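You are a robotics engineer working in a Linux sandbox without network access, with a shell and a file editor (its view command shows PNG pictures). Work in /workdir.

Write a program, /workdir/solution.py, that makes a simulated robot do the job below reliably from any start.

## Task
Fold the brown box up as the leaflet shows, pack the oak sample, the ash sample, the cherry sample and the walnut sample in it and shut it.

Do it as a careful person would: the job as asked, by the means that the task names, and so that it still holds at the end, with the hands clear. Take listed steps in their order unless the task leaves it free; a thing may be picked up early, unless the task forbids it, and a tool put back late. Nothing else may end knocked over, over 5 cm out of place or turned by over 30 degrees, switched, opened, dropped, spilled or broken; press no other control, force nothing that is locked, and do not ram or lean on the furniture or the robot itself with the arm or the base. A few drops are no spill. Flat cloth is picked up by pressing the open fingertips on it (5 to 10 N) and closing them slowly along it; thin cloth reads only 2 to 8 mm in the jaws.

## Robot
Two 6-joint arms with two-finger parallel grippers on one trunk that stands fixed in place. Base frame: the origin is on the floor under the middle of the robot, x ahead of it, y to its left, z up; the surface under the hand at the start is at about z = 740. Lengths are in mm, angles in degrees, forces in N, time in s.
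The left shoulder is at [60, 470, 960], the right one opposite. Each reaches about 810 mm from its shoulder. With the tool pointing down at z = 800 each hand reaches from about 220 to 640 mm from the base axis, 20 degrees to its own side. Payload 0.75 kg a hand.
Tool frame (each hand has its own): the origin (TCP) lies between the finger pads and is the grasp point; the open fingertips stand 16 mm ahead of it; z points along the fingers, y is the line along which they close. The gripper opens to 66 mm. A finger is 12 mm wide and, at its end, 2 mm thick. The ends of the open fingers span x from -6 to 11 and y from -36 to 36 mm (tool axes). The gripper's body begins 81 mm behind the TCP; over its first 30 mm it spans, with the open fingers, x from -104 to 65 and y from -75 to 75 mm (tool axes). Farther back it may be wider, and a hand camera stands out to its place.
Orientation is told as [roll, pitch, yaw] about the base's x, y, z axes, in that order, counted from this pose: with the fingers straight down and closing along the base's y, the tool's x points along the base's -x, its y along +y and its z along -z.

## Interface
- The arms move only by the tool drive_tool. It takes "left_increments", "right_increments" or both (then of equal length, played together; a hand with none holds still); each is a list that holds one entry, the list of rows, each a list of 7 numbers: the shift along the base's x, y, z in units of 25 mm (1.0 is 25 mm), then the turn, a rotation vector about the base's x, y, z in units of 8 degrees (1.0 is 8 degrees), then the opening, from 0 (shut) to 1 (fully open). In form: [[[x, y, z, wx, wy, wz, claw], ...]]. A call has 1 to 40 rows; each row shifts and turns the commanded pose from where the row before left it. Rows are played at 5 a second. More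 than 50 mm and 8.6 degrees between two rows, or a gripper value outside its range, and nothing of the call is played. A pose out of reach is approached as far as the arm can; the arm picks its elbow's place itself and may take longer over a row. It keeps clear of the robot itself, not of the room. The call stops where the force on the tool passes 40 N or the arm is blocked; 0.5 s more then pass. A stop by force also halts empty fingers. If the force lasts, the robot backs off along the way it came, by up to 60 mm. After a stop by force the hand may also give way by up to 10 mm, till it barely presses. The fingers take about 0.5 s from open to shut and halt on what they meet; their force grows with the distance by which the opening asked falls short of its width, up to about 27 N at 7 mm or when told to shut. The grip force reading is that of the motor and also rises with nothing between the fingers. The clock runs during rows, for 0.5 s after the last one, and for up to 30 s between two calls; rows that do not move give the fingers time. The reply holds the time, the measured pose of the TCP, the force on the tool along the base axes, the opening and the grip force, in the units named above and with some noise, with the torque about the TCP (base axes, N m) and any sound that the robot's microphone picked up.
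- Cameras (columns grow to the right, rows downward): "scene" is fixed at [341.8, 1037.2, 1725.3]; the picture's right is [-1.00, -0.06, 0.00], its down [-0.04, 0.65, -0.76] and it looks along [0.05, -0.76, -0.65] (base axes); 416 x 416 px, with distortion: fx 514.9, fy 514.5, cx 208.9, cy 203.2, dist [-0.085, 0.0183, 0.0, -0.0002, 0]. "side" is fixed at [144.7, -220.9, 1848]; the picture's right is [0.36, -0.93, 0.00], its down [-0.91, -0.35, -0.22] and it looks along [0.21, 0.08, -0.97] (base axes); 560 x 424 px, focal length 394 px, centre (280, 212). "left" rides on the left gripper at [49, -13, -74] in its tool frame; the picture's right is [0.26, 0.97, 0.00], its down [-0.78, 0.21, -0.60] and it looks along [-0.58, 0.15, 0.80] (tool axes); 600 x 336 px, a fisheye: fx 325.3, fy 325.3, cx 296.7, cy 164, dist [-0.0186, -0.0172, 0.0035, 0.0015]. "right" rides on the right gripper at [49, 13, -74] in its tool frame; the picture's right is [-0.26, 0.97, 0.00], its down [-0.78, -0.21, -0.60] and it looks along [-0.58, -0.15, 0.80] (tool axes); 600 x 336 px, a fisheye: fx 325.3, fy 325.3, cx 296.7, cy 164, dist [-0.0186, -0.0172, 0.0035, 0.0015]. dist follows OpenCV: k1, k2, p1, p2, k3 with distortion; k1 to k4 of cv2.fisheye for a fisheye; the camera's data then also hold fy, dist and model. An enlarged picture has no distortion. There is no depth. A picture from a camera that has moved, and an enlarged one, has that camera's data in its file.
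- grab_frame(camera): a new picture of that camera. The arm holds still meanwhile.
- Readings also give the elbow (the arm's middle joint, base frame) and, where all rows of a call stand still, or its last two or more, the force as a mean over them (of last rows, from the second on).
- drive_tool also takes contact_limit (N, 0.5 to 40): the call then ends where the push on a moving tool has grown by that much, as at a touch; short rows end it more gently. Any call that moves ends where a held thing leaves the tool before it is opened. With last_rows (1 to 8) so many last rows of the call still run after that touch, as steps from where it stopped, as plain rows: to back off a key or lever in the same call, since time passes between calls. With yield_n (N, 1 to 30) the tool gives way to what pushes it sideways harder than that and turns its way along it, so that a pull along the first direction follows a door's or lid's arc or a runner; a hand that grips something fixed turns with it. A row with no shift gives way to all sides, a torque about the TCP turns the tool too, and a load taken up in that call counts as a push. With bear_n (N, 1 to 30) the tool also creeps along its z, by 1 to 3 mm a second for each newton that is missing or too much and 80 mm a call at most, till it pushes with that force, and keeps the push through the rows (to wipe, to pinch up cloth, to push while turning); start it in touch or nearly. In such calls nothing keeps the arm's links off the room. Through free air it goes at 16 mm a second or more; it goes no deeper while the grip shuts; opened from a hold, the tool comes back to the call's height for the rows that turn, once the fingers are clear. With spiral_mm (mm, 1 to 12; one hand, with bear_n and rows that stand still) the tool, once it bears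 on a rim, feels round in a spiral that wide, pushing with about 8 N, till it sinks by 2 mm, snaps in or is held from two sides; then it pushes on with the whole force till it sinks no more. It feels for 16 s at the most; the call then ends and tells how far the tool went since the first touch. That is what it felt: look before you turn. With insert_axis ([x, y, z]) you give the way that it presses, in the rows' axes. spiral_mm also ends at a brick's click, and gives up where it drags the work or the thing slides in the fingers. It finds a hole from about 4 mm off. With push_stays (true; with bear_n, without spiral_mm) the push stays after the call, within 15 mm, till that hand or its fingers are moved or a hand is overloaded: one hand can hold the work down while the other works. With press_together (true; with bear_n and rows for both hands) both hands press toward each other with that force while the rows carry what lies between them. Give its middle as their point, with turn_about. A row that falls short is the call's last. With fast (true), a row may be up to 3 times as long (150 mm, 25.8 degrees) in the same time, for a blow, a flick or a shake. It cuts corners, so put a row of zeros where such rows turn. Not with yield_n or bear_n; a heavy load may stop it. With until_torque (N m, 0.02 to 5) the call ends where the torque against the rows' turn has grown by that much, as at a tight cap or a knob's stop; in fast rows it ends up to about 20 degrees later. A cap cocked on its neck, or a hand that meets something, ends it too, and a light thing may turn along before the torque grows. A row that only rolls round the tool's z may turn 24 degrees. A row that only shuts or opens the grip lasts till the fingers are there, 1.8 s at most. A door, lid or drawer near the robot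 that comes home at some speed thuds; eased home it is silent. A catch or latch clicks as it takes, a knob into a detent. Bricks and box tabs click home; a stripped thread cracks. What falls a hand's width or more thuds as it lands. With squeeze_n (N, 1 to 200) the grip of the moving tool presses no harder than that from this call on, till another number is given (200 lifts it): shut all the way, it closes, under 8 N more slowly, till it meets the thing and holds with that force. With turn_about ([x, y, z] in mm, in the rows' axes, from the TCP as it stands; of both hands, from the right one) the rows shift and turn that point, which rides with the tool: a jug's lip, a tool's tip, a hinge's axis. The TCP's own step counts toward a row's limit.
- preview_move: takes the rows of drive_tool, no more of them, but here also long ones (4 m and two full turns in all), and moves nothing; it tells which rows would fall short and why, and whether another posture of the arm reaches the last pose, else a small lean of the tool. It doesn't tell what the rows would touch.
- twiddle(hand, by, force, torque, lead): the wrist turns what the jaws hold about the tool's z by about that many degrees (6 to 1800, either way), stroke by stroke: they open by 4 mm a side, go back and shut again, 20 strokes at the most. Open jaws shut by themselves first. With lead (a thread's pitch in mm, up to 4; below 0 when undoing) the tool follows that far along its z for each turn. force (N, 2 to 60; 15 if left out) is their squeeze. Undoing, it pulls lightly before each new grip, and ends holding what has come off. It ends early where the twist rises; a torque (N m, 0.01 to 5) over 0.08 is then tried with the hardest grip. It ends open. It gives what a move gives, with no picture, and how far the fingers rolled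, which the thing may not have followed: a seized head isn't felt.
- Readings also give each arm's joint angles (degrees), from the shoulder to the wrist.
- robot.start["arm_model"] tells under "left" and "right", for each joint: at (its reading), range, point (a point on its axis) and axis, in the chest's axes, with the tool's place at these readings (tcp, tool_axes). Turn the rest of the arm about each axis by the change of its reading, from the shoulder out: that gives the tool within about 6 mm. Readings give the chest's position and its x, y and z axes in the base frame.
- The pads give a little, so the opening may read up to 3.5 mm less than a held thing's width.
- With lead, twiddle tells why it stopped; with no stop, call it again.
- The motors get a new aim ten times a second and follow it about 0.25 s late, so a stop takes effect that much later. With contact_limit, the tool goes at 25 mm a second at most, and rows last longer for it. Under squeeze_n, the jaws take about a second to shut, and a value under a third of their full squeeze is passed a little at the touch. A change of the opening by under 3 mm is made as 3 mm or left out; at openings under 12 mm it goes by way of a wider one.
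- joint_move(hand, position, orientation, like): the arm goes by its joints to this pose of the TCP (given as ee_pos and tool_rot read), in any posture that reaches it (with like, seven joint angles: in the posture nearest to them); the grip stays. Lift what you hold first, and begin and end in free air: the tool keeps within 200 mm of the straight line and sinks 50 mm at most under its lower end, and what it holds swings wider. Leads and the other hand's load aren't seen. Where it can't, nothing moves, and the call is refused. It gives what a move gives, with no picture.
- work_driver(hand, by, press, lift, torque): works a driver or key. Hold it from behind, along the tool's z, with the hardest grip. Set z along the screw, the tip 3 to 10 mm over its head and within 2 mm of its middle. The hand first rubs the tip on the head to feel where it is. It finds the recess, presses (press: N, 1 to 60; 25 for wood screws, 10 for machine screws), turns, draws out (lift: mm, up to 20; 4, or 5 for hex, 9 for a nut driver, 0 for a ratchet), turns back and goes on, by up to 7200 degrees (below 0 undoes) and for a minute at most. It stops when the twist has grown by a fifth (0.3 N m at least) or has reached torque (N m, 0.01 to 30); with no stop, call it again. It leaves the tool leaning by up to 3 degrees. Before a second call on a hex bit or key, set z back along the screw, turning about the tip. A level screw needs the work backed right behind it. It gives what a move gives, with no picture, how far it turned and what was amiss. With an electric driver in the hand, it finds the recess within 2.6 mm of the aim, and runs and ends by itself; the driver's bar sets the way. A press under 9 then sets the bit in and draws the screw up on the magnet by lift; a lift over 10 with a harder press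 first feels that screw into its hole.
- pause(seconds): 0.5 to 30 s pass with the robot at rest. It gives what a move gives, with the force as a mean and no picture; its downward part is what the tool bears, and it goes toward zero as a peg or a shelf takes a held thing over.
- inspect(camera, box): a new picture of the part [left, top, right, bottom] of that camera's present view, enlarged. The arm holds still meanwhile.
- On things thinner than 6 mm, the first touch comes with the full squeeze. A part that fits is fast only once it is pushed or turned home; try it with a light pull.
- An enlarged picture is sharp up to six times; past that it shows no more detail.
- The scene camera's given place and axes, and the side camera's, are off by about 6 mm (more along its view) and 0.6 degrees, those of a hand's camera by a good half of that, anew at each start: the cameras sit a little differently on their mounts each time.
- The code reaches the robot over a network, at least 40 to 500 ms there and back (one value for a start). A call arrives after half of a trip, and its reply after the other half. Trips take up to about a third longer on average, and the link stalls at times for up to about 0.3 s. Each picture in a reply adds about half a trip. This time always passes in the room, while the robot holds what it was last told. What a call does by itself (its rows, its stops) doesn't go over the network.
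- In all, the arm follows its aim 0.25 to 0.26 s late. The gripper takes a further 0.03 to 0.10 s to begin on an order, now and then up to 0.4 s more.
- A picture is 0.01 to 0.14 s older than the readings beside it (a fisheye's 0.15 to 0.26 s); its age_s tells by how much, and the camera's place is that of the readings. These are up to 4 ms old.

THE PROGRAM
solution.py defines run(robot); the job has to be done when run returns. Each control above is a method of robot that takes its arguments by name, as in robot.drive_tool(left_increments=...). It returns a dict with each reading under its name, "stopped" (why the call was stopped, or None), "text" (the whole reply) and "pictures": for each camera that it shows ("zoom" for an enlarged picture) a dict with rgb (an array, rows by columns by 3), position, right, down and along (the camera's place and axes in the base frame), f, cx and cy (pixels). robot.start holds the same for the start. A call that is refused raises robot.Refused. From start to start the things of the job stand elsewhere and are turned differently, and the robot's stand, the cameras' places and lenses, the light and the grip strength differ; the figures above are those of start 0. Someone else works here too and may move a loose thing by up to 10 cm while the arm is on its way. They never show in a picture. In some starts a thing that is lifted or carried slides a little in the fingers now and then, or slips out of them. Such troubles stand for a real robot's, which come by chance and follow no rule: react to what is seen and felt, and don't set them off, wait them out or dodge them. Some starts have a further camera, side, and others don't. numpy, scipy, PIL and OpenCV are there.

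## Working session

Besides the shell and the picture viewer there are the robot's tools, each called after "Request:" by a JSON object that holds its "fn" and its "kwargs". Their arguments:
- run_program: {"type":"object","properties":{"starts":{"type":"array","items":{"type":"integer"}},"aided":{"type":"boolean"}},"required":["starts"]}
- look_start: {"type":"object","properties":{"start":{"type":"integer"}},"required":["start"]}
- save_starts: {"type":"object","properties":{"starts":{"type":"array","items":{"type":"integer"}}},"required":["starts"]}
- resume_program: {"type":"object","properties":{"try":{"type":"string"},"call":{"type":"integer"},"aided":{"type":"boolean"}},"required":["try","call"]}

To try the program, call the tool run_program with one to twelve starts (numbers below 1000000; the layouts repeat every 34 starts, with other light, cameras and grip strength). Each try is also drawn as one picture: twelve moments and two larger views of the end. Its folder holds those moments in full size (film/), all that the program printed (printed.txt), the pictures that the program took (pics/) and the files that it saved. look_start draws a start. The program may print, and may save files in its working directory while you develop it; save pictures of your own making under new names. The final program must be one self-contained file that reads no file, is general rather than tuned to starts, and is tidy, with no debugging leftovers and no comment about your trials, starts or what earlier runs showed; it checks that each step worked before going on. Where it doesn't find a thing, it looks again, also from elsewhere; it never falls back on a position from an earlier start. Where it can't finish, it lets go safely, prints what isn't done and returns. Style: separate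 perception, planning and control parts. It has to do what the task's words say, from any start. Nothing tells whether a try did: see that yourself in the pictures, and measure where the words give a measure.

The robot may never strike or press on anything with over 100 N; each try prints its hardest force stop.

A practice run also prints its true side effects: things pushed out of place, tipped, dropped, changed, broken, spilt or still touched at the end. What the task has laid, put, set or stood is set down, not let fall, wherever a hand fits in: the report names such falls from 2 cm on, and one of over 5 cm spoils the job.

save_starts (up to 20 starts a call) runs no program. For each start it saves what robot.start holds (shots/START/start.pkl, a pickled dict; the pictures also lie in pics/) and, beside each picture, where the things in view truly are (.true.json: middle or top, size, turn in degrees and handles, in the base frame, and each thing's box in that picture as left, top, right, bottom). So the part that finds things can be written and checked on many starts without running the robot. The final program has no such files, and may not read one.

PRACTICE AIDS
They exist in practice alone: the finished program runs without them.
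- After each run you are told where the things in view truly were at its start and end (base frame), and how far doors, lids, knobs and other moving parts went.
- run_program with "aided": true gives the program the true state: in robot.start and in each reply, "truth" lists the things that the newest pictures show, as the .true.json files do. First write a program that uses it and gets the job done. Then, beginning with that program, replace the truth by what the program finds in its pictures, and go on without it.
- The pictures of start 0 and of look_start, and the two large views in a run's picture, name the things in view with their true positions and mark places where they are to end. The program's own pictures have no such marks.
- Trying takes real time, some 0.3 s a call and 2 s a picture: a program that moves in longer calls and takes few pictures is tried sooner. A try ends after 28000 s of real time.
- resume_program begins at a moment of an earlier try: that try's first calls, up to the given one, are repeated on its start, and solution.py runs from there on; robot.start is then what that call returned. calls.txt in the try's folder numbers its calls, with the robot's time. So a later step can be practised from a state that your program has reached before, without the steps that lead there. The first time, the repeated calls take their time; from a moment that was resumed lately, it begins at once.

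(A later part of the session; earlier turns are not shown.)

Request:
{"fn": "run_program", "kwargs": {"starts": [371583,371617,371651], "aided": true}}

```text
start 371583: the program ran to its end; ended at 71 s after 44 calls; force stops 0; side effects: none; picture: runs/089_start371583/film.png
truly, at the start (base frame, mm): brown box middle [347.0, -118.0, 741.0], turned -34.0 degrees; oak sample middle [415.0, 281.0, 750.0], turned -150.0 degrees; brown box inside top [347.0, -117.0, 743.0], turned -34.0 degrees; ash sample middle [243.0, -440.0, 750.0], turned -127.0 degrees; cherry sample middle [438.0, 440.0, 750.0], turned 110.0 degrees; walnut sample middle [539.0, -360.0, 750.0], turned 47.0 degrees; brown box right front ear middle [372.0, -278.0, 741.0], turned to -0.0 degrees (shut 90.0, open 0.0); brown box right side middle [439.0, -182.0, 741.0], turned to 0.0 degrees (shut 90.0, open 0.0); brown box front wall middle [280.0, -215.0, 741.0], turned to -0.0 degrees (shut 90.0, open 0.0); brown box wall top middle [264.0, -238.0, 741.0], turned to -0.0 degrees (shut 90.0, open 0.0); brown box inner wall middle [249.0, -261.0, 741.0], turned to 0.0 degrees (shut 90.0, open 0.0); brown box right back ear middle [504.0, -86.0, 741.0], turned to 0.0 degrees (shut 90.0, open 0.0); brown box left back ear middle [320.0, 41.0, 741.0], turned to 0.0 degrees (shut 90.0, open 0.0); brown box left front ear middle [188.0, -152.0, 741.0], turned to -0.0 degrees (shut 90.0, open 0.0); brown box back wall middle [413.0, -22.0, 741.0], turned to -0.0 degrees (shut 90.0, open 0.0); brown box left lid wing middle [394.0, 130.0, 741.0], turned to 0.0 degrees (shut 90.0, open 0.0)
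truly, at the end (base frame, mm): brown box middle [347.0, -118.0, 741.0], turned -34.0 degrees; oak sample middle [508.0, 351.0, 750.0], turned 166.0 degrees; brown box inside top [347.0, -117.0, 743.0], turned -34.0 degrees; ash sample middle [291.0, -499.0, 750.0], turned -127.0 degrees; cherry sample middle [438.0, 440.0, 750.0], turned 110.0 degrees; walnut sample middle [539.0, -360.0, 750.0], turned 47.0 degrees; brown box lid flap middle [536.0, 158.0, 741.0], turned to 0.0 degrees (shut 90.0, open 0.0); brown box left lid wing middle [394.0, 130.0, 741.0], turned to 0.0 degrees (shut 90.0, open 0.0); brown box lid middle [476.0, 70.0, 741.0], turned to 0.0 degrees (shut 90.0, open 0.0); brown box inner wall middle [249.0, -261.0, 741.0], turned to 0.0 degrees (shut 90.0, open 0.0); brown box right front ear middle [372.0, -278.0, 741.0], turned to -0.0 degrees (shut 90.0, open 0.0); brown box right lid wing middle [561.0, 15.0, 741.0], turned to 0.0 degrees (shut 90.0, open 0.0); brown box wall top middle [264.0, -238.0, 741.0], turned to -0.0 degrees (shut 90.0, open 0.0); brown box left back ear middle [320.0, 41.0, 741.0], turned to 0.0 degrees (shut 90.0, open 0.0); brown box front wall middle [280.0, -215.0, 741.0], turned to -0.0 degrees (shut 90.0, open 0.0); brown box back wall middle [413.0, -22.0, 741.0], turned to -0.0 degrees (shut 90.0, open 0.0)
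truly, parts that move: brown box right front ear turns from 90 (shut) to 0 (open) degrees: -0 at the start, -0 to -0 on the way, -0 at the end; brown box right side turns from 90 (shut) to 0 (open) degrees: 0 at the start, 0 to 0 on the way, 0 at the end; brown box front wall turns from 90 (shut) to 0 (open) degrees: -0 at the start, -0 to -0 on the way, -0 at the end; brown box wall top turns from 90 (shut) to 0 (open) degrees: -0 at the start, -0 to -0 on the way, -0 at the end; brown box inner wall turns from 90 (shut) to 0 (open) degrees: 0 at the start, 0 to 0 on the way, 0 at the end; brown box right back ear turns from 90 (shut) to 0 (open) degrees: 0 at the start, 0 to 0 on the way, 0 at the end; brown box left back ear turns from 90 (shut) to 0 (open) degrees: 0 at the start, 0 to 0 on the way, 0 at the end; brown box left front ear turns from 90 (shut) to 0 (open) degrees: -0 at the start, -0 to -0 on the way, -0 at the end

start 371617: the program ran to its end; ended at 84 s after 44 calls; force stops 0; side effects: none; picture: runs/089_start371617/film.png
truly, at the start (base frame, mm): brown box middle [347.0, -118.0, 741.0], turned -34.0 degrees; oak sample middle [415.0, 281.0, 750.0], turned -150.0 degrees; brown box inside top [348.0, -117.0, 743.0], turned -34.0 degrees; ash sample middle [243.0, -440.0, 750.0], turned -127.0 degrees; cherry sample middle [438.0, 440.0, 750.0], turned 110.0 degrees; walnut sample middle [539.0, -360.0, 750.0], turned 47.0 degrees; brown box left back ear middle [320.0, 41.0, 741.0], turned to 0.0 degrees (shut 90.0, open 0.0); brown box left lid wing middle [394.0, 130.0, 741.0], turned to 0.0 degrees (shut 90.0, open 0.0); brown box right front ear middle [372.0, -278.0, 741.0], turned to -0.0 degrees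 (shut 90.0, open 0.0); brown box right side middle [439.0, -182.0, 741.0], turned to 0.0 degrees (shut 90.0, open 0.0); brown box lid middle [476.0, 70.0, 741.0], turned to 0.0 degrees (shut 90.0, open 0.0); brown box back wall middle [413.0, -22.0, 741.0], turned to -0.0 degrees (shut 90.0, open 0.0); brown box front wall middle [280.0, -215.0, 741.0], turned to -0.0 degrees (shut 90.0, open 0.0); brown box wall top middle [264.0, -238.0, 741.0], turned to -0.0 degrees (shut 90.0, open 0.0); brown box inner wall middle [249.0, -261.0, 741.0], turned to 0.0 degrees (shut 90.0, open 0.0); brown box left side middle [254.0, -55.0, 741.0], turned to 0.0 degrees (shut 90.0, open 0.0)
truly, at the end (base frame, mm): brown box middle [347.0, -118.0, 741.0], turned -34.0 degrees; oak sample middle [509.0, 346.0, 750.0], turned 165.0 degrees; brown box inside top [348.0, -117.0, 743.0], turned -34.0 degrees; ash sample middle [292.0, -499.0, 750.0], turned -128.0 degrees; cherry sample middle [438.0, 440.0, 750.0], turned 110.0 degrees; walnut sample middle [539.0, -360.0, 750.0], turned 47.0 degrees; brown box lid flap middle [536.0, 158.0, 741.0], turned to 0.0 degrees (shut 90.0, open 0.0); brown box left lid wing middle [394.0, 130.0, 741.0], turned to 0.0 degrees (shut 90.0, open 0.0); brown box lid middle [476.0, 70.0, 741.0], turned to 0.0 degrees (shut 90.0, open 0.0); brown box inner wall middle [249.0, -261.0, 741.0], turned to 0.0 degrees (shut 90.0, open 0.0); brown box right front ear middle [372.0, -278.0, 741.0], turned to -0.0 degrees (shut 90.0, open 0.0); brown box right lid wing middle [561.0, 15.0, 741.0], turned to 0.0 degrees (shut 90.0, open 0.0); brown box wall top middle [264.0, -238.0, 741.0], turned to -0.0 degrees (shut 90.0, open 0.0); brown box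 left back ear middle [320.0, 41.0, 741.0], turned to 0.0 degrees (shut 90.0, open 0.0); brown box front wall middle [280.0, -215.0, 741.0], turned to -0.0 degrees (shut 90.0, open 0.0); brown box back wall middle [413.0, -22.0, 741.0], turned to -0.0 degrees (shut 90.0, open 0.0)
truly, parts that move: brown box left back ear turns from 90 (shut) to 0 (open) degrees: 0 at the start, 0 to 0 on the way, 0 at the end; brown box left lid wing turns from 90 (shut) to 0 (open) degrees: 0 at the start, 0 to 0 on the way, 0 at the end; brown box right front ear turns from 90 (shut) to 0 (open) degrees: -0 at the start, -0 to -0 on the way, -0 at the end; brown box right side turns from 90 (shut) to 0 (open) degrees: 0 at the start, 0 to 0 on the way, 0 at the end; brown box lid turns from 90 (shut) to 0 (open) degrees: 0 at the start, 0 to 0 on the way, 0 at the end; brown box back wall turns from 90 (shut) to 0 (open) degrees: -0 at the start, -0 to -0 on the way, -0 at the end; brown box front wall turns from 90 (shut) to 0 (open) degrees: -0 at the start, -0 to -0 on the way, -0 at the end; brown box wall top turns from 90 (shut) to 0 (open) degrees: -0 at the start, -0 to -0 on the way, -0 at the end

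start 371651: the program ran to its end; ended at 68 s after 44 calls; force stops 0; side effects: none; picture: runs/089_start371651/film.png
truly, at the start (base frame, mm): brown box middle [347.0, -118.0, 741.0], turned -34.0 degrees; oak sample middle [415.0, 281.0, 750.0], turned -150.0 degrees; brown box inside top [347.0, -117.0, 743.0], turned -34.0 degrees; ash sample middle [243.0, -440.0, 750.0], turned -127.0 degrees; cherry sample middle [438.0, 440.0, 750.0], turned 110.0 degrees; walnut sample middle [539.0, -360.0, 750.0], turned 47.0 degrees; brown box right side middle [439.0, -182.0, 741.0], turned to 0.0 degrees (shut 90.0, open 0.0); brown box right front ear middle [372.0, -278.0, 741.0], turned to -0.0 degrees (shut 90.0, open 0.0); brown box left back ear middle [320.0, 41.0, 741.0], turned to 0.0 degrees (shut 90.0, open 0.0); brown box front wall middle [280.0, -215.0, 741.0], turned to -0.0 degrees (shut 90.0, open 0.0); brown box left lid wing middle [394.0, 130.0, 741.0], turned to 0.0 degrees (shut 90.0, open 0.0); brown box wall top middle [264.0, -238.0, 741.0], turned to -0.0 degrees (shut 90.0, open 0.0); brown box inner wall middle [249.0, -261.0, 741.0], turned to 0.0 degrees (shut 90.0, open 0.0); brown box back wall middle [413.0, -22.0, 741.0], turned to -0.0 degrees (shut 90.0, open 0.0); brown box lid middle [476.0, 70.0, 741.0], turned to 0.0 degrees (shut 90.0, open 0.0); brown box right back ear middle [504.0, -86.0, 741.0], turned to 0.0 degrees (shut 90.0, open 0.0)
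truly, at the end (base frame, mm): brown box middle [347.0, -118.0, 741.0], turned -34.0 degrees; oak sample middle [508.0, 345.0, 750.0], turned 165.0 degrees; brown box inside top [347.0, -117.0, 743.0], turned -34.0 degrees; ash sample middle [288.0, -497.0, 750.0], turned -127.0 degrees; cherry sample middle [438.0, 440.0, 750.0], turned 110.0 degrees; walnut sample middle [539.0, -360.0, 750.0], turned 47.0 degrees; brown box lid flap middle [536.0, 158.0, 741.0], turned to 0.0 degrees (shut 90.0, open 0.0); brown box left lid wing middle [394.0, 130.0, 741.0], turned to 0.0 degrees (shut 90.0, open 0.0); brown box lid middle [476.0, 70.0, 741.0], turned to 0.0 degrees (shut 90.0, open 0.0); brown box inner wall middle [249.0, -261.0, 741.0], turned to 0.0 degrees (shut 90.0, open 0.0); brown box right front ear middle [372.0, -278.0, 741.0], turned to -0.0 degrees (shut 90.0, open 0.0); brown box right lid wing middle [561.0, 15.0, 741.0], turned to 0.0 degrees (shut 90.0, open 0.0); brown box wall top middle [264.0, -238.0, 741.0], turned to -0.0 degrees (shut 90.0, open 0.0); brown box left back ear middle [320.0, 41.0, 741.0], turned to 0.0 degrees (shut 90.0, open 0.0); brown box front wall middle [280.0, -215.0, 741.0], turned to -0.0 degrees (shut 90.0, open 0.0); brown box back wall middle [413.0, -22.0, 741.0], turned to -0.0 degrees (shut 90.0, open 0.0)
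truly, parts that move: brown box right side turns from 90 (shut) to 0 (open) degrees: 0 at the start, 0 to 0 on the way, 0 at the end; brown box right front ear turns from 90 (shut) to 0 (open) degrees: -0 at the start, -0 to -0 on the way, -0 at the end; brown box left back ear turns from 90 (shut) to 0 (open) degrees: 0 at the start, 0 to 0 on the way, 0 at the end; brown box front wall turns from 90 (shut) to 0 (open) degrees: -0 at the start, -0 to -0 on the way, -0 at the end; brown box left lid wing turns from 90 (shut) to 0 (open) degrees: 0 at the start, 0 to 0 on the way, 0 at the end; brown box wall top turns from 90 (shut) to 0 (open) degrees: -0 at the start, -0 to -0 on the way, -0 at the end; brown box inner wall turns from 90 (shut) to 0 (open) degrees: 0 at the start, 0 to 0 on the way, 0 at the end; brown box back wall turns from 90 (shut) to 0 (open) degrees: -0 at the start, -0 to -0 on the way, -0 at the end
```

```bash
cd /workdir; ls; ls *.png exp/*.png 2>/dev/null | head
```

```text
__pycache__
curl.sh
dry.sh
exp
exp_bak_1400
last.sh
log.sh
pics
runs
shots
show.sh
show2.sh
solution.py
solution_run74.py
solution_run87.py
src
src_bak_1600
src_bak_run58
src_bak_run59
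src_bak_run65
src_bak_run73
src_bak_run74
src_bak_run77
src_bak_run85
src_bak_run87
start0
sum.sh
tr.sh
```

```bash
cd /workdir && sed -n 330,760p src/60_job.py
```

```text
            arm.anchor()
            self.move(arm, aim.copy(push=(0, 0, 0), shift=3 * Z))
            self.rig.settle(arm)
            if arm.astray > 11:
                raise Trouble("something is in the holding hand's way")
            self.move(arm, aim.copy(push=aim.push / 2))
            more = np.clip((36 - np.linalg.norm(arm.force)) / np.linalg.norm(aim.push), 0, 0.5)
            self.move(arm, aim.copy(push=(0.5 + more) * aim.push))
        self.rig.ease(arm, most)

    def hold_floor(self, most=33):
        self.hold(self.aft, pressing(vec(0, 72, 0), Y, 42, 20), most)

    def hold_roll(self):
        self.hold(self.fore, pressing(vec(0, -88, WALL), -Y, 45, 15))

    def confirm(self, name, seen, least):
        """A crease has to keep at least this angle once it is let go."""
        if seen < least:
            self.angles[name] = seen
            raise Trouble(f"the {name} stays at only {seen} degrees")

    def drag(self, frames):
        """Drags the box through these frames with a fingertip of each hand."""
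        self.rig.slide({self.fore: dragging_aims(self.fore.hand, frames, (-30,) if self.angles else (-80, -50)),
                        self.aft: dragging_aims(self.aft.hand, frames, (270, 230, 200))})

    def tow(self, frames):
        """Takes the box through these frames by its locked front."""
        rig, arm, grip = self.rig, self.fore, pinching_aim(30, 0, 0)
        self.travel(arm, grip.copy(opening=40, shift=45 * Z))
        self.move(arm, grip.copy(opening=40), grip, squeeze_n=200)
        rig.play({arm: [grip.placed(frame) for frame in frames]}, rest=2)
        rig.grip(arm, 40)
        rig.lift(arm, 45)

    def in_place(self, slack):
        """Whether the box is at the working place, with so many millimetres more of slack."""
        box = self.survey.box
        place = working_place(box)
        return np.linalg.norm(box.p - place.p) < 8 + slack and abs(wrap(box.yaw - place.yaw)) < 2.5 + slack / 4

    def lay_out(self, slack=0):
        """Brings the box to the working place, aiming beyond that as far as it has been seen to lag."""
        last, gain = None, 1.0
        for tries in range(slack, slack + 8):
            self.scout.find_box()
            if self.in_place(tries):
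                self.laid_out = True
                return
            box = self.survey.box
            place = working_place(box)
            way = vec(*(place.p - box.p)[:2], 3 * wrap(place.yaw - box.yaw))
            if last is not None:
                gain = np.clip(gain / max(1 - way @ last / (last @ last), 0.3), 1, 1 + 50 / np.linalg.norm(way))
            last = way
            frames = [between(box, place, gain * t) for t in (0, *eased(2.1 + gain * distance(box, place) / 13))]
            (self.tow if self.angles.get("front", 0) > 80 else self.drag)(frames)
            self.survey.unsettle(10, 3, place)
        raise Trouble("the box does not come to its place")

    def nip(self, arm, fold, top, firm=None):
        """Gets a flat panel off the table: pinches it between its crease and its edge and rolls the hand.

        Beyond the firm angle the pinch is light, which makes the nearer of two close creases give.
        """
        rig, level = self.rig, -3.5

        def roll(start, end, inward, **options):
            self.move(arm, *[fold.nip(angle, max(arm.width + 2, fold.width), press=press, inward=inward).copy(opening=shut)
                             for angle in np.linspace(start, end, 7)], rest=2, **options)

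        self.travel(arm, fold.nip(level, fold.span, lift=40, out=7))
        for squeeze in (13, 16, 12, 18):
            self.scout.see_box(arm)
            self.move(arm, fold.nip(level, fold.span, lift=4, out=7))
            rig.settle(arm)
            self.move(arm, fold.nip(level, fold.span, out=7, press=6),
                      fold.nip(level, fold.span, out=-1, press=6, inward=6), speed=0.6)
            press, shut = np.clip(41 - np.linalg.norm(arm.force), 14, 22), fold.width - 10
            self.move(arm, fold.nip(level, fold.span, press=press, inward=8), rest=0)
            rig.grip(arm, shut, rest=0, squeeze_n=squeeze)
            roll(level, firm or top, 8, speed=0.3)
            if firm:
                roll(firm, top, 4.5, speed=0.9, squeeze_n=7)
            if arm.width > fold.width - 4:
                self.move(arm, fold.nip(top, OPENING, press=6), fold.nip(top / 2, OPENING, press=6),
                          fold.nip(0, OPENING, press=3), fold.nip(0, OPENING, lift=2), rest=0)
                return
            rig.lift(arm, 20)
            self.move(arm, fold.nip(level, fold.span, lift=40, out=7))
        raise Trouble(f"the {fold.name} does not come off the table")

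    def sweep(self, arm, fold, top, dwell):
        """Gets a fingertip under a nipped panel and folds it well over, so that it keeps part of the angle."""
        self.move(arm, fold.foot(6), fold.foot(6, 5), fold.foot(-2, 5, 6), speed=0.6)
        self.move(arm, *[fold.behind(angle) for angle in np.linspace(12, top - 18, 16)])
        arm.anchor()
        last = fold.behind(top).placed(self.survey.box)
        for shorts in ((18, 15, 12, 9, 6), (4,), (2,), (0,)):
            self.move(arm, *[fold.behind(top - short) for short in shorts], speed=0.5)
            if (arm.tool.p - last.tool.p) @ unit(last.push) > 2.5:
                break
        self.rig.play({arm: [arm.aim]}, rest=5 * dwell)
        back = 0.6 * top - 12
        self.move(arm, *[fold.behind(angle, effort=max(0, angle - back - 15) / (top - back))
                         for angle in np.linspace(top, back, 8)], speed=1.3)
        self.rig.lift(arm, 55)

    def fold_up(self, arm, fold, nip, top, dwell, stays):
        """Folds a panel so that it stays at about an angle; twice, if it springs back too far."""
        for _ in range(2):
            if self.angles.get(fold.name, 0) < 25:
                self.nip(arm, fold, nip)
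            else:
                self.travel(arm, fold.foot(6).copy(shift=70 * Z))
            self.angles[fold.name] = stays
            self.sweep(arm, fold, top, dwell)
            self.withdraw(arm, *(15 * Z - 65 * fold.outward))
            self.angles[fold.name] = seen = self.survey.crease_angle(self.scout.see_box(arm, True), fold.name)
            if seen >= stays - 5:
                return
        self.confirm(fold.name, seen, stays - 12)

    def fold_ear(self, arm, name, side, end, top):
        self.travel(arm, ear_aim(side, end, -55).copy(shift=55 * Z))
        self.scout.see_box(arm)
        self.move(arm, *[ear_aim(side, end, angle) for angle in np.linspace(-55, top, 14)], speed=0.8, rest=20)
        self.move(arm, *[ear_aim(side, end, angle, 0) for angle in np.linspace(top, 50, 6)],
                  ear_aim(side, end, 50, 0).copy(shift=50 * Z), speed=1.2)
        self.angles[name] = 0.59 * top
        self.confirm(name, self.survey.ear_angle(self.rig.look(arm.hand), name), 62)

    def raise_side(self, side):
        self.hold_floor()
        self.fold_up(self.fore, side_fold(side, -55), 27, 146, 5, 86)
        self.angles.update({end + TAG[side]: -12 for end in ("front ear", "back ear")})

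    def fold_front_ear(self, side):
        self.hold_floor()
        self.fold_ear(self.fore, "front ear" + TAG[side], side, -1, 143 if side > 0 else 136)

    def right_sides(self):
        """Folding the ears has made the sides lean out again."""
        arm = self.fore
        self.hold_floor()
        for fold in (side_fold(-1, -20), side_fold(1, -20)):
            self.travel(arm, fold.behind(66, effort=0).copy(shift=30 * Z))
            self.move(arm, fold.behind(66, effort=0), fold.behind(80, effort=0), fold.behind(93, effort=0.5), speed=0.7, rest=3)
            self.move(arm, fold.behind(70, effort=0), fold.behind(70, effort=0).copy(shift=35 * Z))
            self.confirm(fold.name, self.survey.crease_angle(self.rig.look(arm.hand), fold.name), 72)

    def curl_front(self):
        """Lifts the inner wall and bends the top's outer crease well over, while the front wall stays low."""
        rig, arm = self.rig, self.fore
        self.hold_floor()
        scoop = [fingertip(vec(0, y, z), at_front(35), OPENING, -Y, push)
                 for y, z, push in ((-204, 6, 0 * Z), (-204, 0, -3 * Z), (-191, 0, 3 * (Y - Z)))]
        if self.angles.get("top", 0) < 20:
            self.nip(arm, Fold("inner wall", vec(0, -148.5, 0), -Y, 48.1, 170, at_front(0), 12), 29, firm=8)
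        else:
            self.travel(arm, scoop[0].copy(shift=70 * Z))
        self.angles.update(front=13, top=60, inner=12)
        self.move(arm, *scoop, speed=0.6)
        self.move(arm, scooping_aim(5, 9, 8, 1), scooping_aim(20, 12, 10, 1.5), scooping_aim(36, 13, 10, 1.5), speed=0.6)
        self.move(arm, scooping_aim(22, 8, 6), scooping_aim(12, 4, 4), scooping_aim(10, 4, 4, gap=22))
        rig.lift(arm, 45)
        behind = leading_aim(14, 5, 5, 20, gap=12)
        self.move(arm, behind.copy(shift=45 * Z), behind, squeeze_n=200)
        rig.settle(arm)
        self.move(arm, leading_aim(14, 5, 5, 20, (1, 0)), leading_aim(25, 10, 9, 20, (2.5, 0)),
                  leading_aim(33, 18, 15, 20, (3, -1.5)), leading_aim(36, 30, 20, 30, (2.5, -1.5)), speed=0.5)
        self.move(arm, leading_aim(39, 44, 21, 40, (2, -1.5)), leading_aim(43, 56, 21, 50, (1.5, -2)), speed=0.5)
        self.move(arm, curling_aim(30, 58, 26, 4), curling_aim(18, 70, 26, 4), speed=0.5)
        self.move(arm, curling_aim(17, 88, 24, 4), speed=0.4)
        self.move(arm, curling_aim(15, 100, 22, 4), speed=0.4, rest=5)
        self.move(arm, curling_aim(15, 75, 16, 1), curling_aim(15, 58, 12, 0, gap=8), speed=0.6)
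        rig.lift(arm, 75)
        self.confirm("top", self.survey.crease_angle(rig.look(arm.hand), "top"), 45)

    def pinch_roll(self):
        """Squeezes the inner wall against the front wall, rocking the hand so that the tabs find their slots."""
        rig, arm = self.rig, self.fore
        for _ in range(3):
            self.move(arm, pinching_aim(11, 24, -7), speed=0.7, rest=0, squeeze_n=200)
            self.move(arm, pinching_aim(11, 0, -7), rest=2)
            self.move(arm, pinching_aim(12, 0, 9), speed=0.5, rest=2)
            if arm.width < 11:
                break
        self.move(arm, pinching_aim(12, 0, 8, 15), pinching_aim(11, 0, -7, 19), speed=0.5, rest=4)
        self.move(arm, pinching_aim(11, 0, -7), pinching_aim(11, 18, -7), speed=0.7)
        rig.grip(arm, 35)
        rig.lift(arm, 60)

    def see_front(self):
        """Measures the front wall's angle."""
        self.travel(self.fore, viewing(vec(0, -110, 30), at_front(0), 210))
        self.angles.update(self.survey.fitting([self.rig.look(self.fore.hand)], FRONT_SHAPES)[0])
        return self.angles["front"]

    def roll_front(self):
        """Raises the front wall and rolls the inner wall over the ears, into the box."""
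        rig, arm = self.rig, self.fore
        self.hold_floor(25)
        if self.angles["front"] > 13 and self.see_front() > 80:
            return
        low, self.angles["front"], rig.clicks = self.angles["front"], 45, 0
        first = raising_aim(low, 0, gap=14)
        self.travel(arm, first.copy(shift=vec(0, -25, 80)))
        self.move(arm, first.copy(shift=vec(0, -12, 18)), first.copy(shift=3 * Z))
        rig.settle(arm)
        for angles in ((13, 22, 32, 42), (52, 62), (70, 78), (86,)):
            self.move(arm, *[raising_aim(max(angle, low)) for angle in angles], speed=0.5)
        for way in ((56, 14, 0, 9, 43), (60, 15, 1), (75, 20, 5), (72, 36, 7),
                    (70, 50, 7), (70, 65, 6), (72, 80, 4), (74, 95, 3)):
            self.move(arm, folding_aim(*way), speed=0.5)
        self.pinch_roll()
        self.confirm("front", self.see_front(), 80)

    def lock_front(self):
        """Presses the roll down until both tabs have clicked into their slots."""
        rig, arm = self.rig, self.fore
        self.hold_floor(25)
        above = fingertip(vec(0, -86.5, 62), upright(-Y), OPENING)
        astride = pinching_aim(14, 50, 0).copy(shift=-10 * Y)
        for again in (False, True, True):
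            if again:
                self.travel(arm, astride.copy(shift=56 * Z))
                self.move(arm, astride)
                self.pinch_roll()
            self.travel(arm, above)
            rig.settle(arm)
            for press in (8, 16, 21, 25):
                self.move(arm, above.copy(shift=-9 * Z, push=-press * Z), rest=2)
                if np.linalg.norm(arm.force) > 28:
                    break
            rig.lift(arm, 40)
            if rig.clicks >= 2:
                break
        else:
            self.confirm("front", self.see_front(), 80)
            print("The front stands, but not both of its tabs were heard to click.")
        self.angles.update({name + tag: 89.5 for name in ("side", "front ear") for tag in "+-"})

    def crease_lid(self, fold, top, dwell, stays):
        """Folds a wing or the flap, while the lid still lies on the table."""
        self.hold(self.fore, pressing(vec(0, 156, 0), -Y, 45, 21).copy(opening=OPENING))
        self.fold_up(self.aft, fold, 24, top, dwell, stays)

    def fold_back_ear(self, side):
        self.hold_roll()
        self.fold_ear(self.aft, "back ear" + TAG[side], side, 1, 143)

    def swing(self, top, flip):
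        """Gets two fingertips behind the raised lid and swings it up with the back wall."""
        start, bent = max(self.gape - 16, 6.5), self.angles.get("lid", 0)
        behind = 110 * Y if bent > BENT else 45 * opening_out(min(start + 8, 90))
        self.travel(self.aft, swinging_aim(start, flip, bent).copy(shift=behind))
        self.move(self.aft, *[swinging_aim(angle, flip, bent) for angle in np.linspace(start, max(start, 62), 8)], speed=1.2)
        self.move(self.aft, *[swinging_aim(angle, flip, bent) for angle in np.linspace(max(start, 62), top, 14)])

    @property
    def gape(self):
        """How far the lid has come up from the table and over the box."""
        return self.angles.get("back", 0) + self.angles.get("lid", 0)

    def see_lid(self):
        """Measures the lid's angle and the box's place, with both hands off it. Gives the picture from above."""
        self.scout.stand_over()
        views = [self.rig.look(name) for name in (self.fore.hand, *self.scout.cameras)]
        shapes = self.survey.fitting(views, LID_SHAPES)
        self.angles.update(shapes[len(shapes) // 2])
        return self.scout.see_box(self.fore, True)

    def lift_lid(self):
        """Lifts the lid by its flap, far enough for it to stay off the table."""
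        rig, arm = self.rig, self.aft
        self.travel(arm, lifting_aim(0, 40, 70))
        self.scout.see_box(arm)
        self.move(arm, lifting_aim(0, 40))
        rig.settle(arm)
        rig.grip(arm, 0, squeeze_n=200)
        self.move(arm, *[lifting_aim(angle, 0) for angle in np.linspace(0, 54, 8)], rest=15)
        self.move(arm, *[lifting_aim(angle, 0) for angle in np.linspace(54, 22, 5)], speed=1.3, rest=0)
        self.move(arm, lifting_aim(22, 50), lifting_aim(22, 50, 45))
        self.angles["back"] = 18
        self.confirm("back", self.survey.crease_angle(rig.look(arm.hand), "back", 40), 12)

    def raise_back(self):
        """Folds the back wall up against the ears, with the lid. Let go, they lean back half way."""
        rig, arm = self.rig, self.aft
        rig.travel({arm: lifting_aim(self.gape, 40, 70).placed(self.survey.box)})
        self.hold(self.fore, pressing(vec(0, -45, 0), -Y, 10, 14))
        if self.gape < 12:
            self.lift_lid()
        self.swing(100, 1)
        rig.robot.pause(seconds=5)
        self.move(arm, *[swinging_aim(angle).copy(push=(0, 0, 0)) for angle in np.linspace(100, 25, 12)],
                  swinging_aim(25).copy(push=(0, 0, 0), shift=45 * opening_out(33)), speed=1.4)
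        self.angles["back"] = 35
        self.withdraw(arm, 0, 70, 40)
        self.see_lid()
        self.confirm("back", self.angles["back"], 24)
        rig.travel({self.fore: standing_by(self.fore.hand)})

    def lower_lid(self):
        """Swings the lid over the box until its wings are inside, and keeps it there."""
        bent = self.angles["lid"]
        middle = float(np.clip(102 + bent, 134, 149))
        if self.gape < 140:
            self.hold_roll()
        self.swing(middle, -1)
        self.withdraw(self.fore, 0, -80, 60)
        self.move(self.aft, *[swinging_aim(angle, -1, bent) for angle in np.linspace(middle, 155, 5)], speed=0.7)
        self.angles.update(back=88, lid=67)
        if self.aft.astray > 9:
            raise Trouble("the lid's wings do not go in")

    def tuck_flap(self):
        """Takes the lid over, tucks its flap in behind the front wall and presses it home against a backstop."""
        rig, aft, fore = self.rig, self.aft, self.fore
        self.travel(fore, tucking_aim(25, 50, gap=25).copy(shift=vec(0, -70, 20)))
        self.move(fore, tucking_aim(25, 50, gap=25), tucking_aim(25, 50, gap=8))
        rig.settle(fore)
        self.move(fore, tucking_aim(25, 50), tucking_aim(22, 56), speed=0.7)
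        if fore.astray > 12:
            raise Trouble("the fingers miss the flap")
        self.withdraw(aft, 0, 60, 10)
        self.move(aft, backstop_aim(112, 75), backstop_aim(108, 8), backstop_aim(95, 6), speed=1.3)
        rig.settle(aft)
        self.move(aft, backstop_aim(95, 0, 3), backstop_aim(95, 0, 14), speed=0.7)
        box = self.survey.box
        self.survey.unsettle(0, 0, box.shifted(box.R @ Y * ((box.inverse() @ (aft.tool @ aft.aim.at))[1] - 94.5)))
        self.move(fore, tucking_aim(21, 66), tucking_aim(19.5, 78), tucking_aim(19, 90), speed=0.6)
        fore.anchor()
        self.move(fore, tucking_aim(18, 103), speed=0.6)
        self.move(fore, tucking_aim(13, 101, 26), speed=0.5)
        self.move(fore, tucking_aim(8, 95, 17), speed=0.5)
        self.move(fore, tucking_aim(6, 45, 12), tucking_aim(0, 0, 9).copy(push=-4 * Z), speed=0.6, rest=25)
        self.move(fore, tucking_aim(0, 0, 9, gap=5), tucking_aim(0, 0, 9, gap=70))
        self.move(aft, backstop_aim(95, 0), backstop_aim(110, 10), backstop_aim(130, 120), speed=1.5)

    def shut(self):
        self.see_lid()
        if self.gape < 176:
            self.lower_lid()
            self.tuck_flap()
            self.see_lid()
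        if self.gape < 176:
            raise Trouble("the lid does not stay shut")

    def check_wings(self):
        """A wing that has not gone in would stick out from under the shut lid."""
        view = self.see_lid()
        for name in ("wing+", "wing-"):
            self.confirm(name, self.survey.crease_angle(view, name), 60)


class Job:
    """The steps in their order, and what is done when one of them fails."""

    def __init__(self, robot):
        self.rig = Rig(robot)
        self.scout = Scout(self.rig)
        self.folder, self.packer = Folder(self.rig, self.scout), Packer(self.rig, self.scout)

    def steps(self):
        folder, sides = self.folder, {"far": 1, "near": -1}
        return [("finding the box and the samples", self.scout.explore),
                ("making room", self.packer.make_room),
                ("laying the blank out", folder.lay_out),
                *[(f"raising the {word} side", partial(folder.raise_side, side)) for word, side in sides.items()],
                *[(f"folding the {word} front ear", partial(folder.fold_front_ear, side)) for word, side in sides.items()],
                ("righting the sides", folder.right_sides),
                ("curling the inner wall", folder.curl_front),
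                ("rolling the front wall over", folder.roll_front),
                ("locking its tabs", folder.lock_front),
                *[(f"folding the {word} wing", partial(folder.crease_lid, wing_fold(side), 172, 4, 99))
                  for word, side in sides.items()],
                ("folding the flap", partial(folder.crease_lid, flap_fold(), 108, 0, 56)),
                *[(f"folding the {word} back ear", partial(folder.fold_back_ear, side)) for word, side in sides.items()],
                ("raising the back wall", folder.raise_back),
                *[(f"packing the {name} sample", partial(self.packer.pack, name)) for name in ("oak", "ash", "cherry", "walnut")],
                ("counting the samples", self.packer.count),
                ("shutting the box", folder.shut),
                ("checking that its wings are in", folder.check_wings)]

    def stand_by(self):
        self.rig.travel({arm: standing_by(hand) for hand, arm in self.rig.arms.items()})

    def recover(self, slack):
        """Finds the things anew, and brings the box back if it has left the working place."""
        self.stand_by()
        if self.folder.laid_out:
            self.folder.lay_out(slack)
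        elif self.scout.chart:
            self.scout.find_box()
            self.scout.search()

    def attempt(self, what, step):
        """Tries a step up to three times, also if no sense could be made of a picture. Tells whether it came off."""
        for again, slack in ((False, 12), (True, 12), (True, 3)):
            try:
                if again or self.folder.laid_out and not self.folder.in_place(26):
                    self.recover(slack)
                step()
                return True
            except (Trouble, ValueError) as trouble:
                print(f"While {what}: {trouble}.")
                self.rig.let_go()
        with suppress(Trouble):
            self.stand_by()
        return False


def run(robot):
    job = Job(robot)
    steps = job.steps()
    for index, (what, step) in enumerate(steps):
        if not job.attempt(what, step):
            print("Not done: " + ", ".join(what for what, _ in steps[index:]) + ".")
            return
    print("The box is folded, packed and shut.")
```

```bash
cd /workdir && cat src/*.py > solution.py && python3 exp/unused.py; wc -l solution.py; ls pics | head -20; ls runs | sed 's/_start.*//' | sort | uniq -c | awk '{printf "%s:%s ",$2,$1}'; echo; for r in 075 076 078 079 080 081 082 083; do d=$(ls -d runs/${r}_* | head -1); echo $d $(grep "^== " $d/out.txt 2>/dev/null | awk '{print $2}' | tr '\n' ' '); done; ls runs/001*/pics | head -30
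```

```text
unused run
undefined set()
2003 lines; over 130: []
2002 solution.py
003:1 004:1 005:1 006:1 007:1 008:1 009:1 010:1 011:1 012:2 013:1 014:1 015:1 016:1 017:1 018:1 019:1 020:1 021:1 022:1 023:1 024:1 025:1 026:1 027:1 028:1 029:1 030:1 031:1 032:1 033:1 034:1 035:1 036:1 037:1 038:1 039:1 040:1 041:1 042:1 043:1 044:1 045:1 046:1 047:1 048:1 049:4 050:3 051:1 052:1 053:10 054:1 055:1 056:9 057:1 058:12 059:12 060:1 061:1 062:1 063:1 064:1 065:12 066:1 067:1 068:1 069:1 070:1 071:1 072:1 073:12 074:12 075:2 076:1 077:11 084:12 085:12 086:12 087:12 088:8 089:3 x077:1 
runs/075_start540643 0 1 2 3 4 5 6 7 8 9 10 11 12 13
runs/076_start540643





ls: cannot access 'runs/078_*': No such file or directory
ls: cannot access 'runs/079_*': No such file or directory
ls: cannot access 'runs/080_*': No such file or directory
ls: cannot access 'runs/081_*': No such file or directory
ls: cannot access 'runs/082_*': No such file or directory
ls: cannot access 'runs/083_*': No such file or directory
ls: cannot access 'runs/001*/pics': No such file or directory
```

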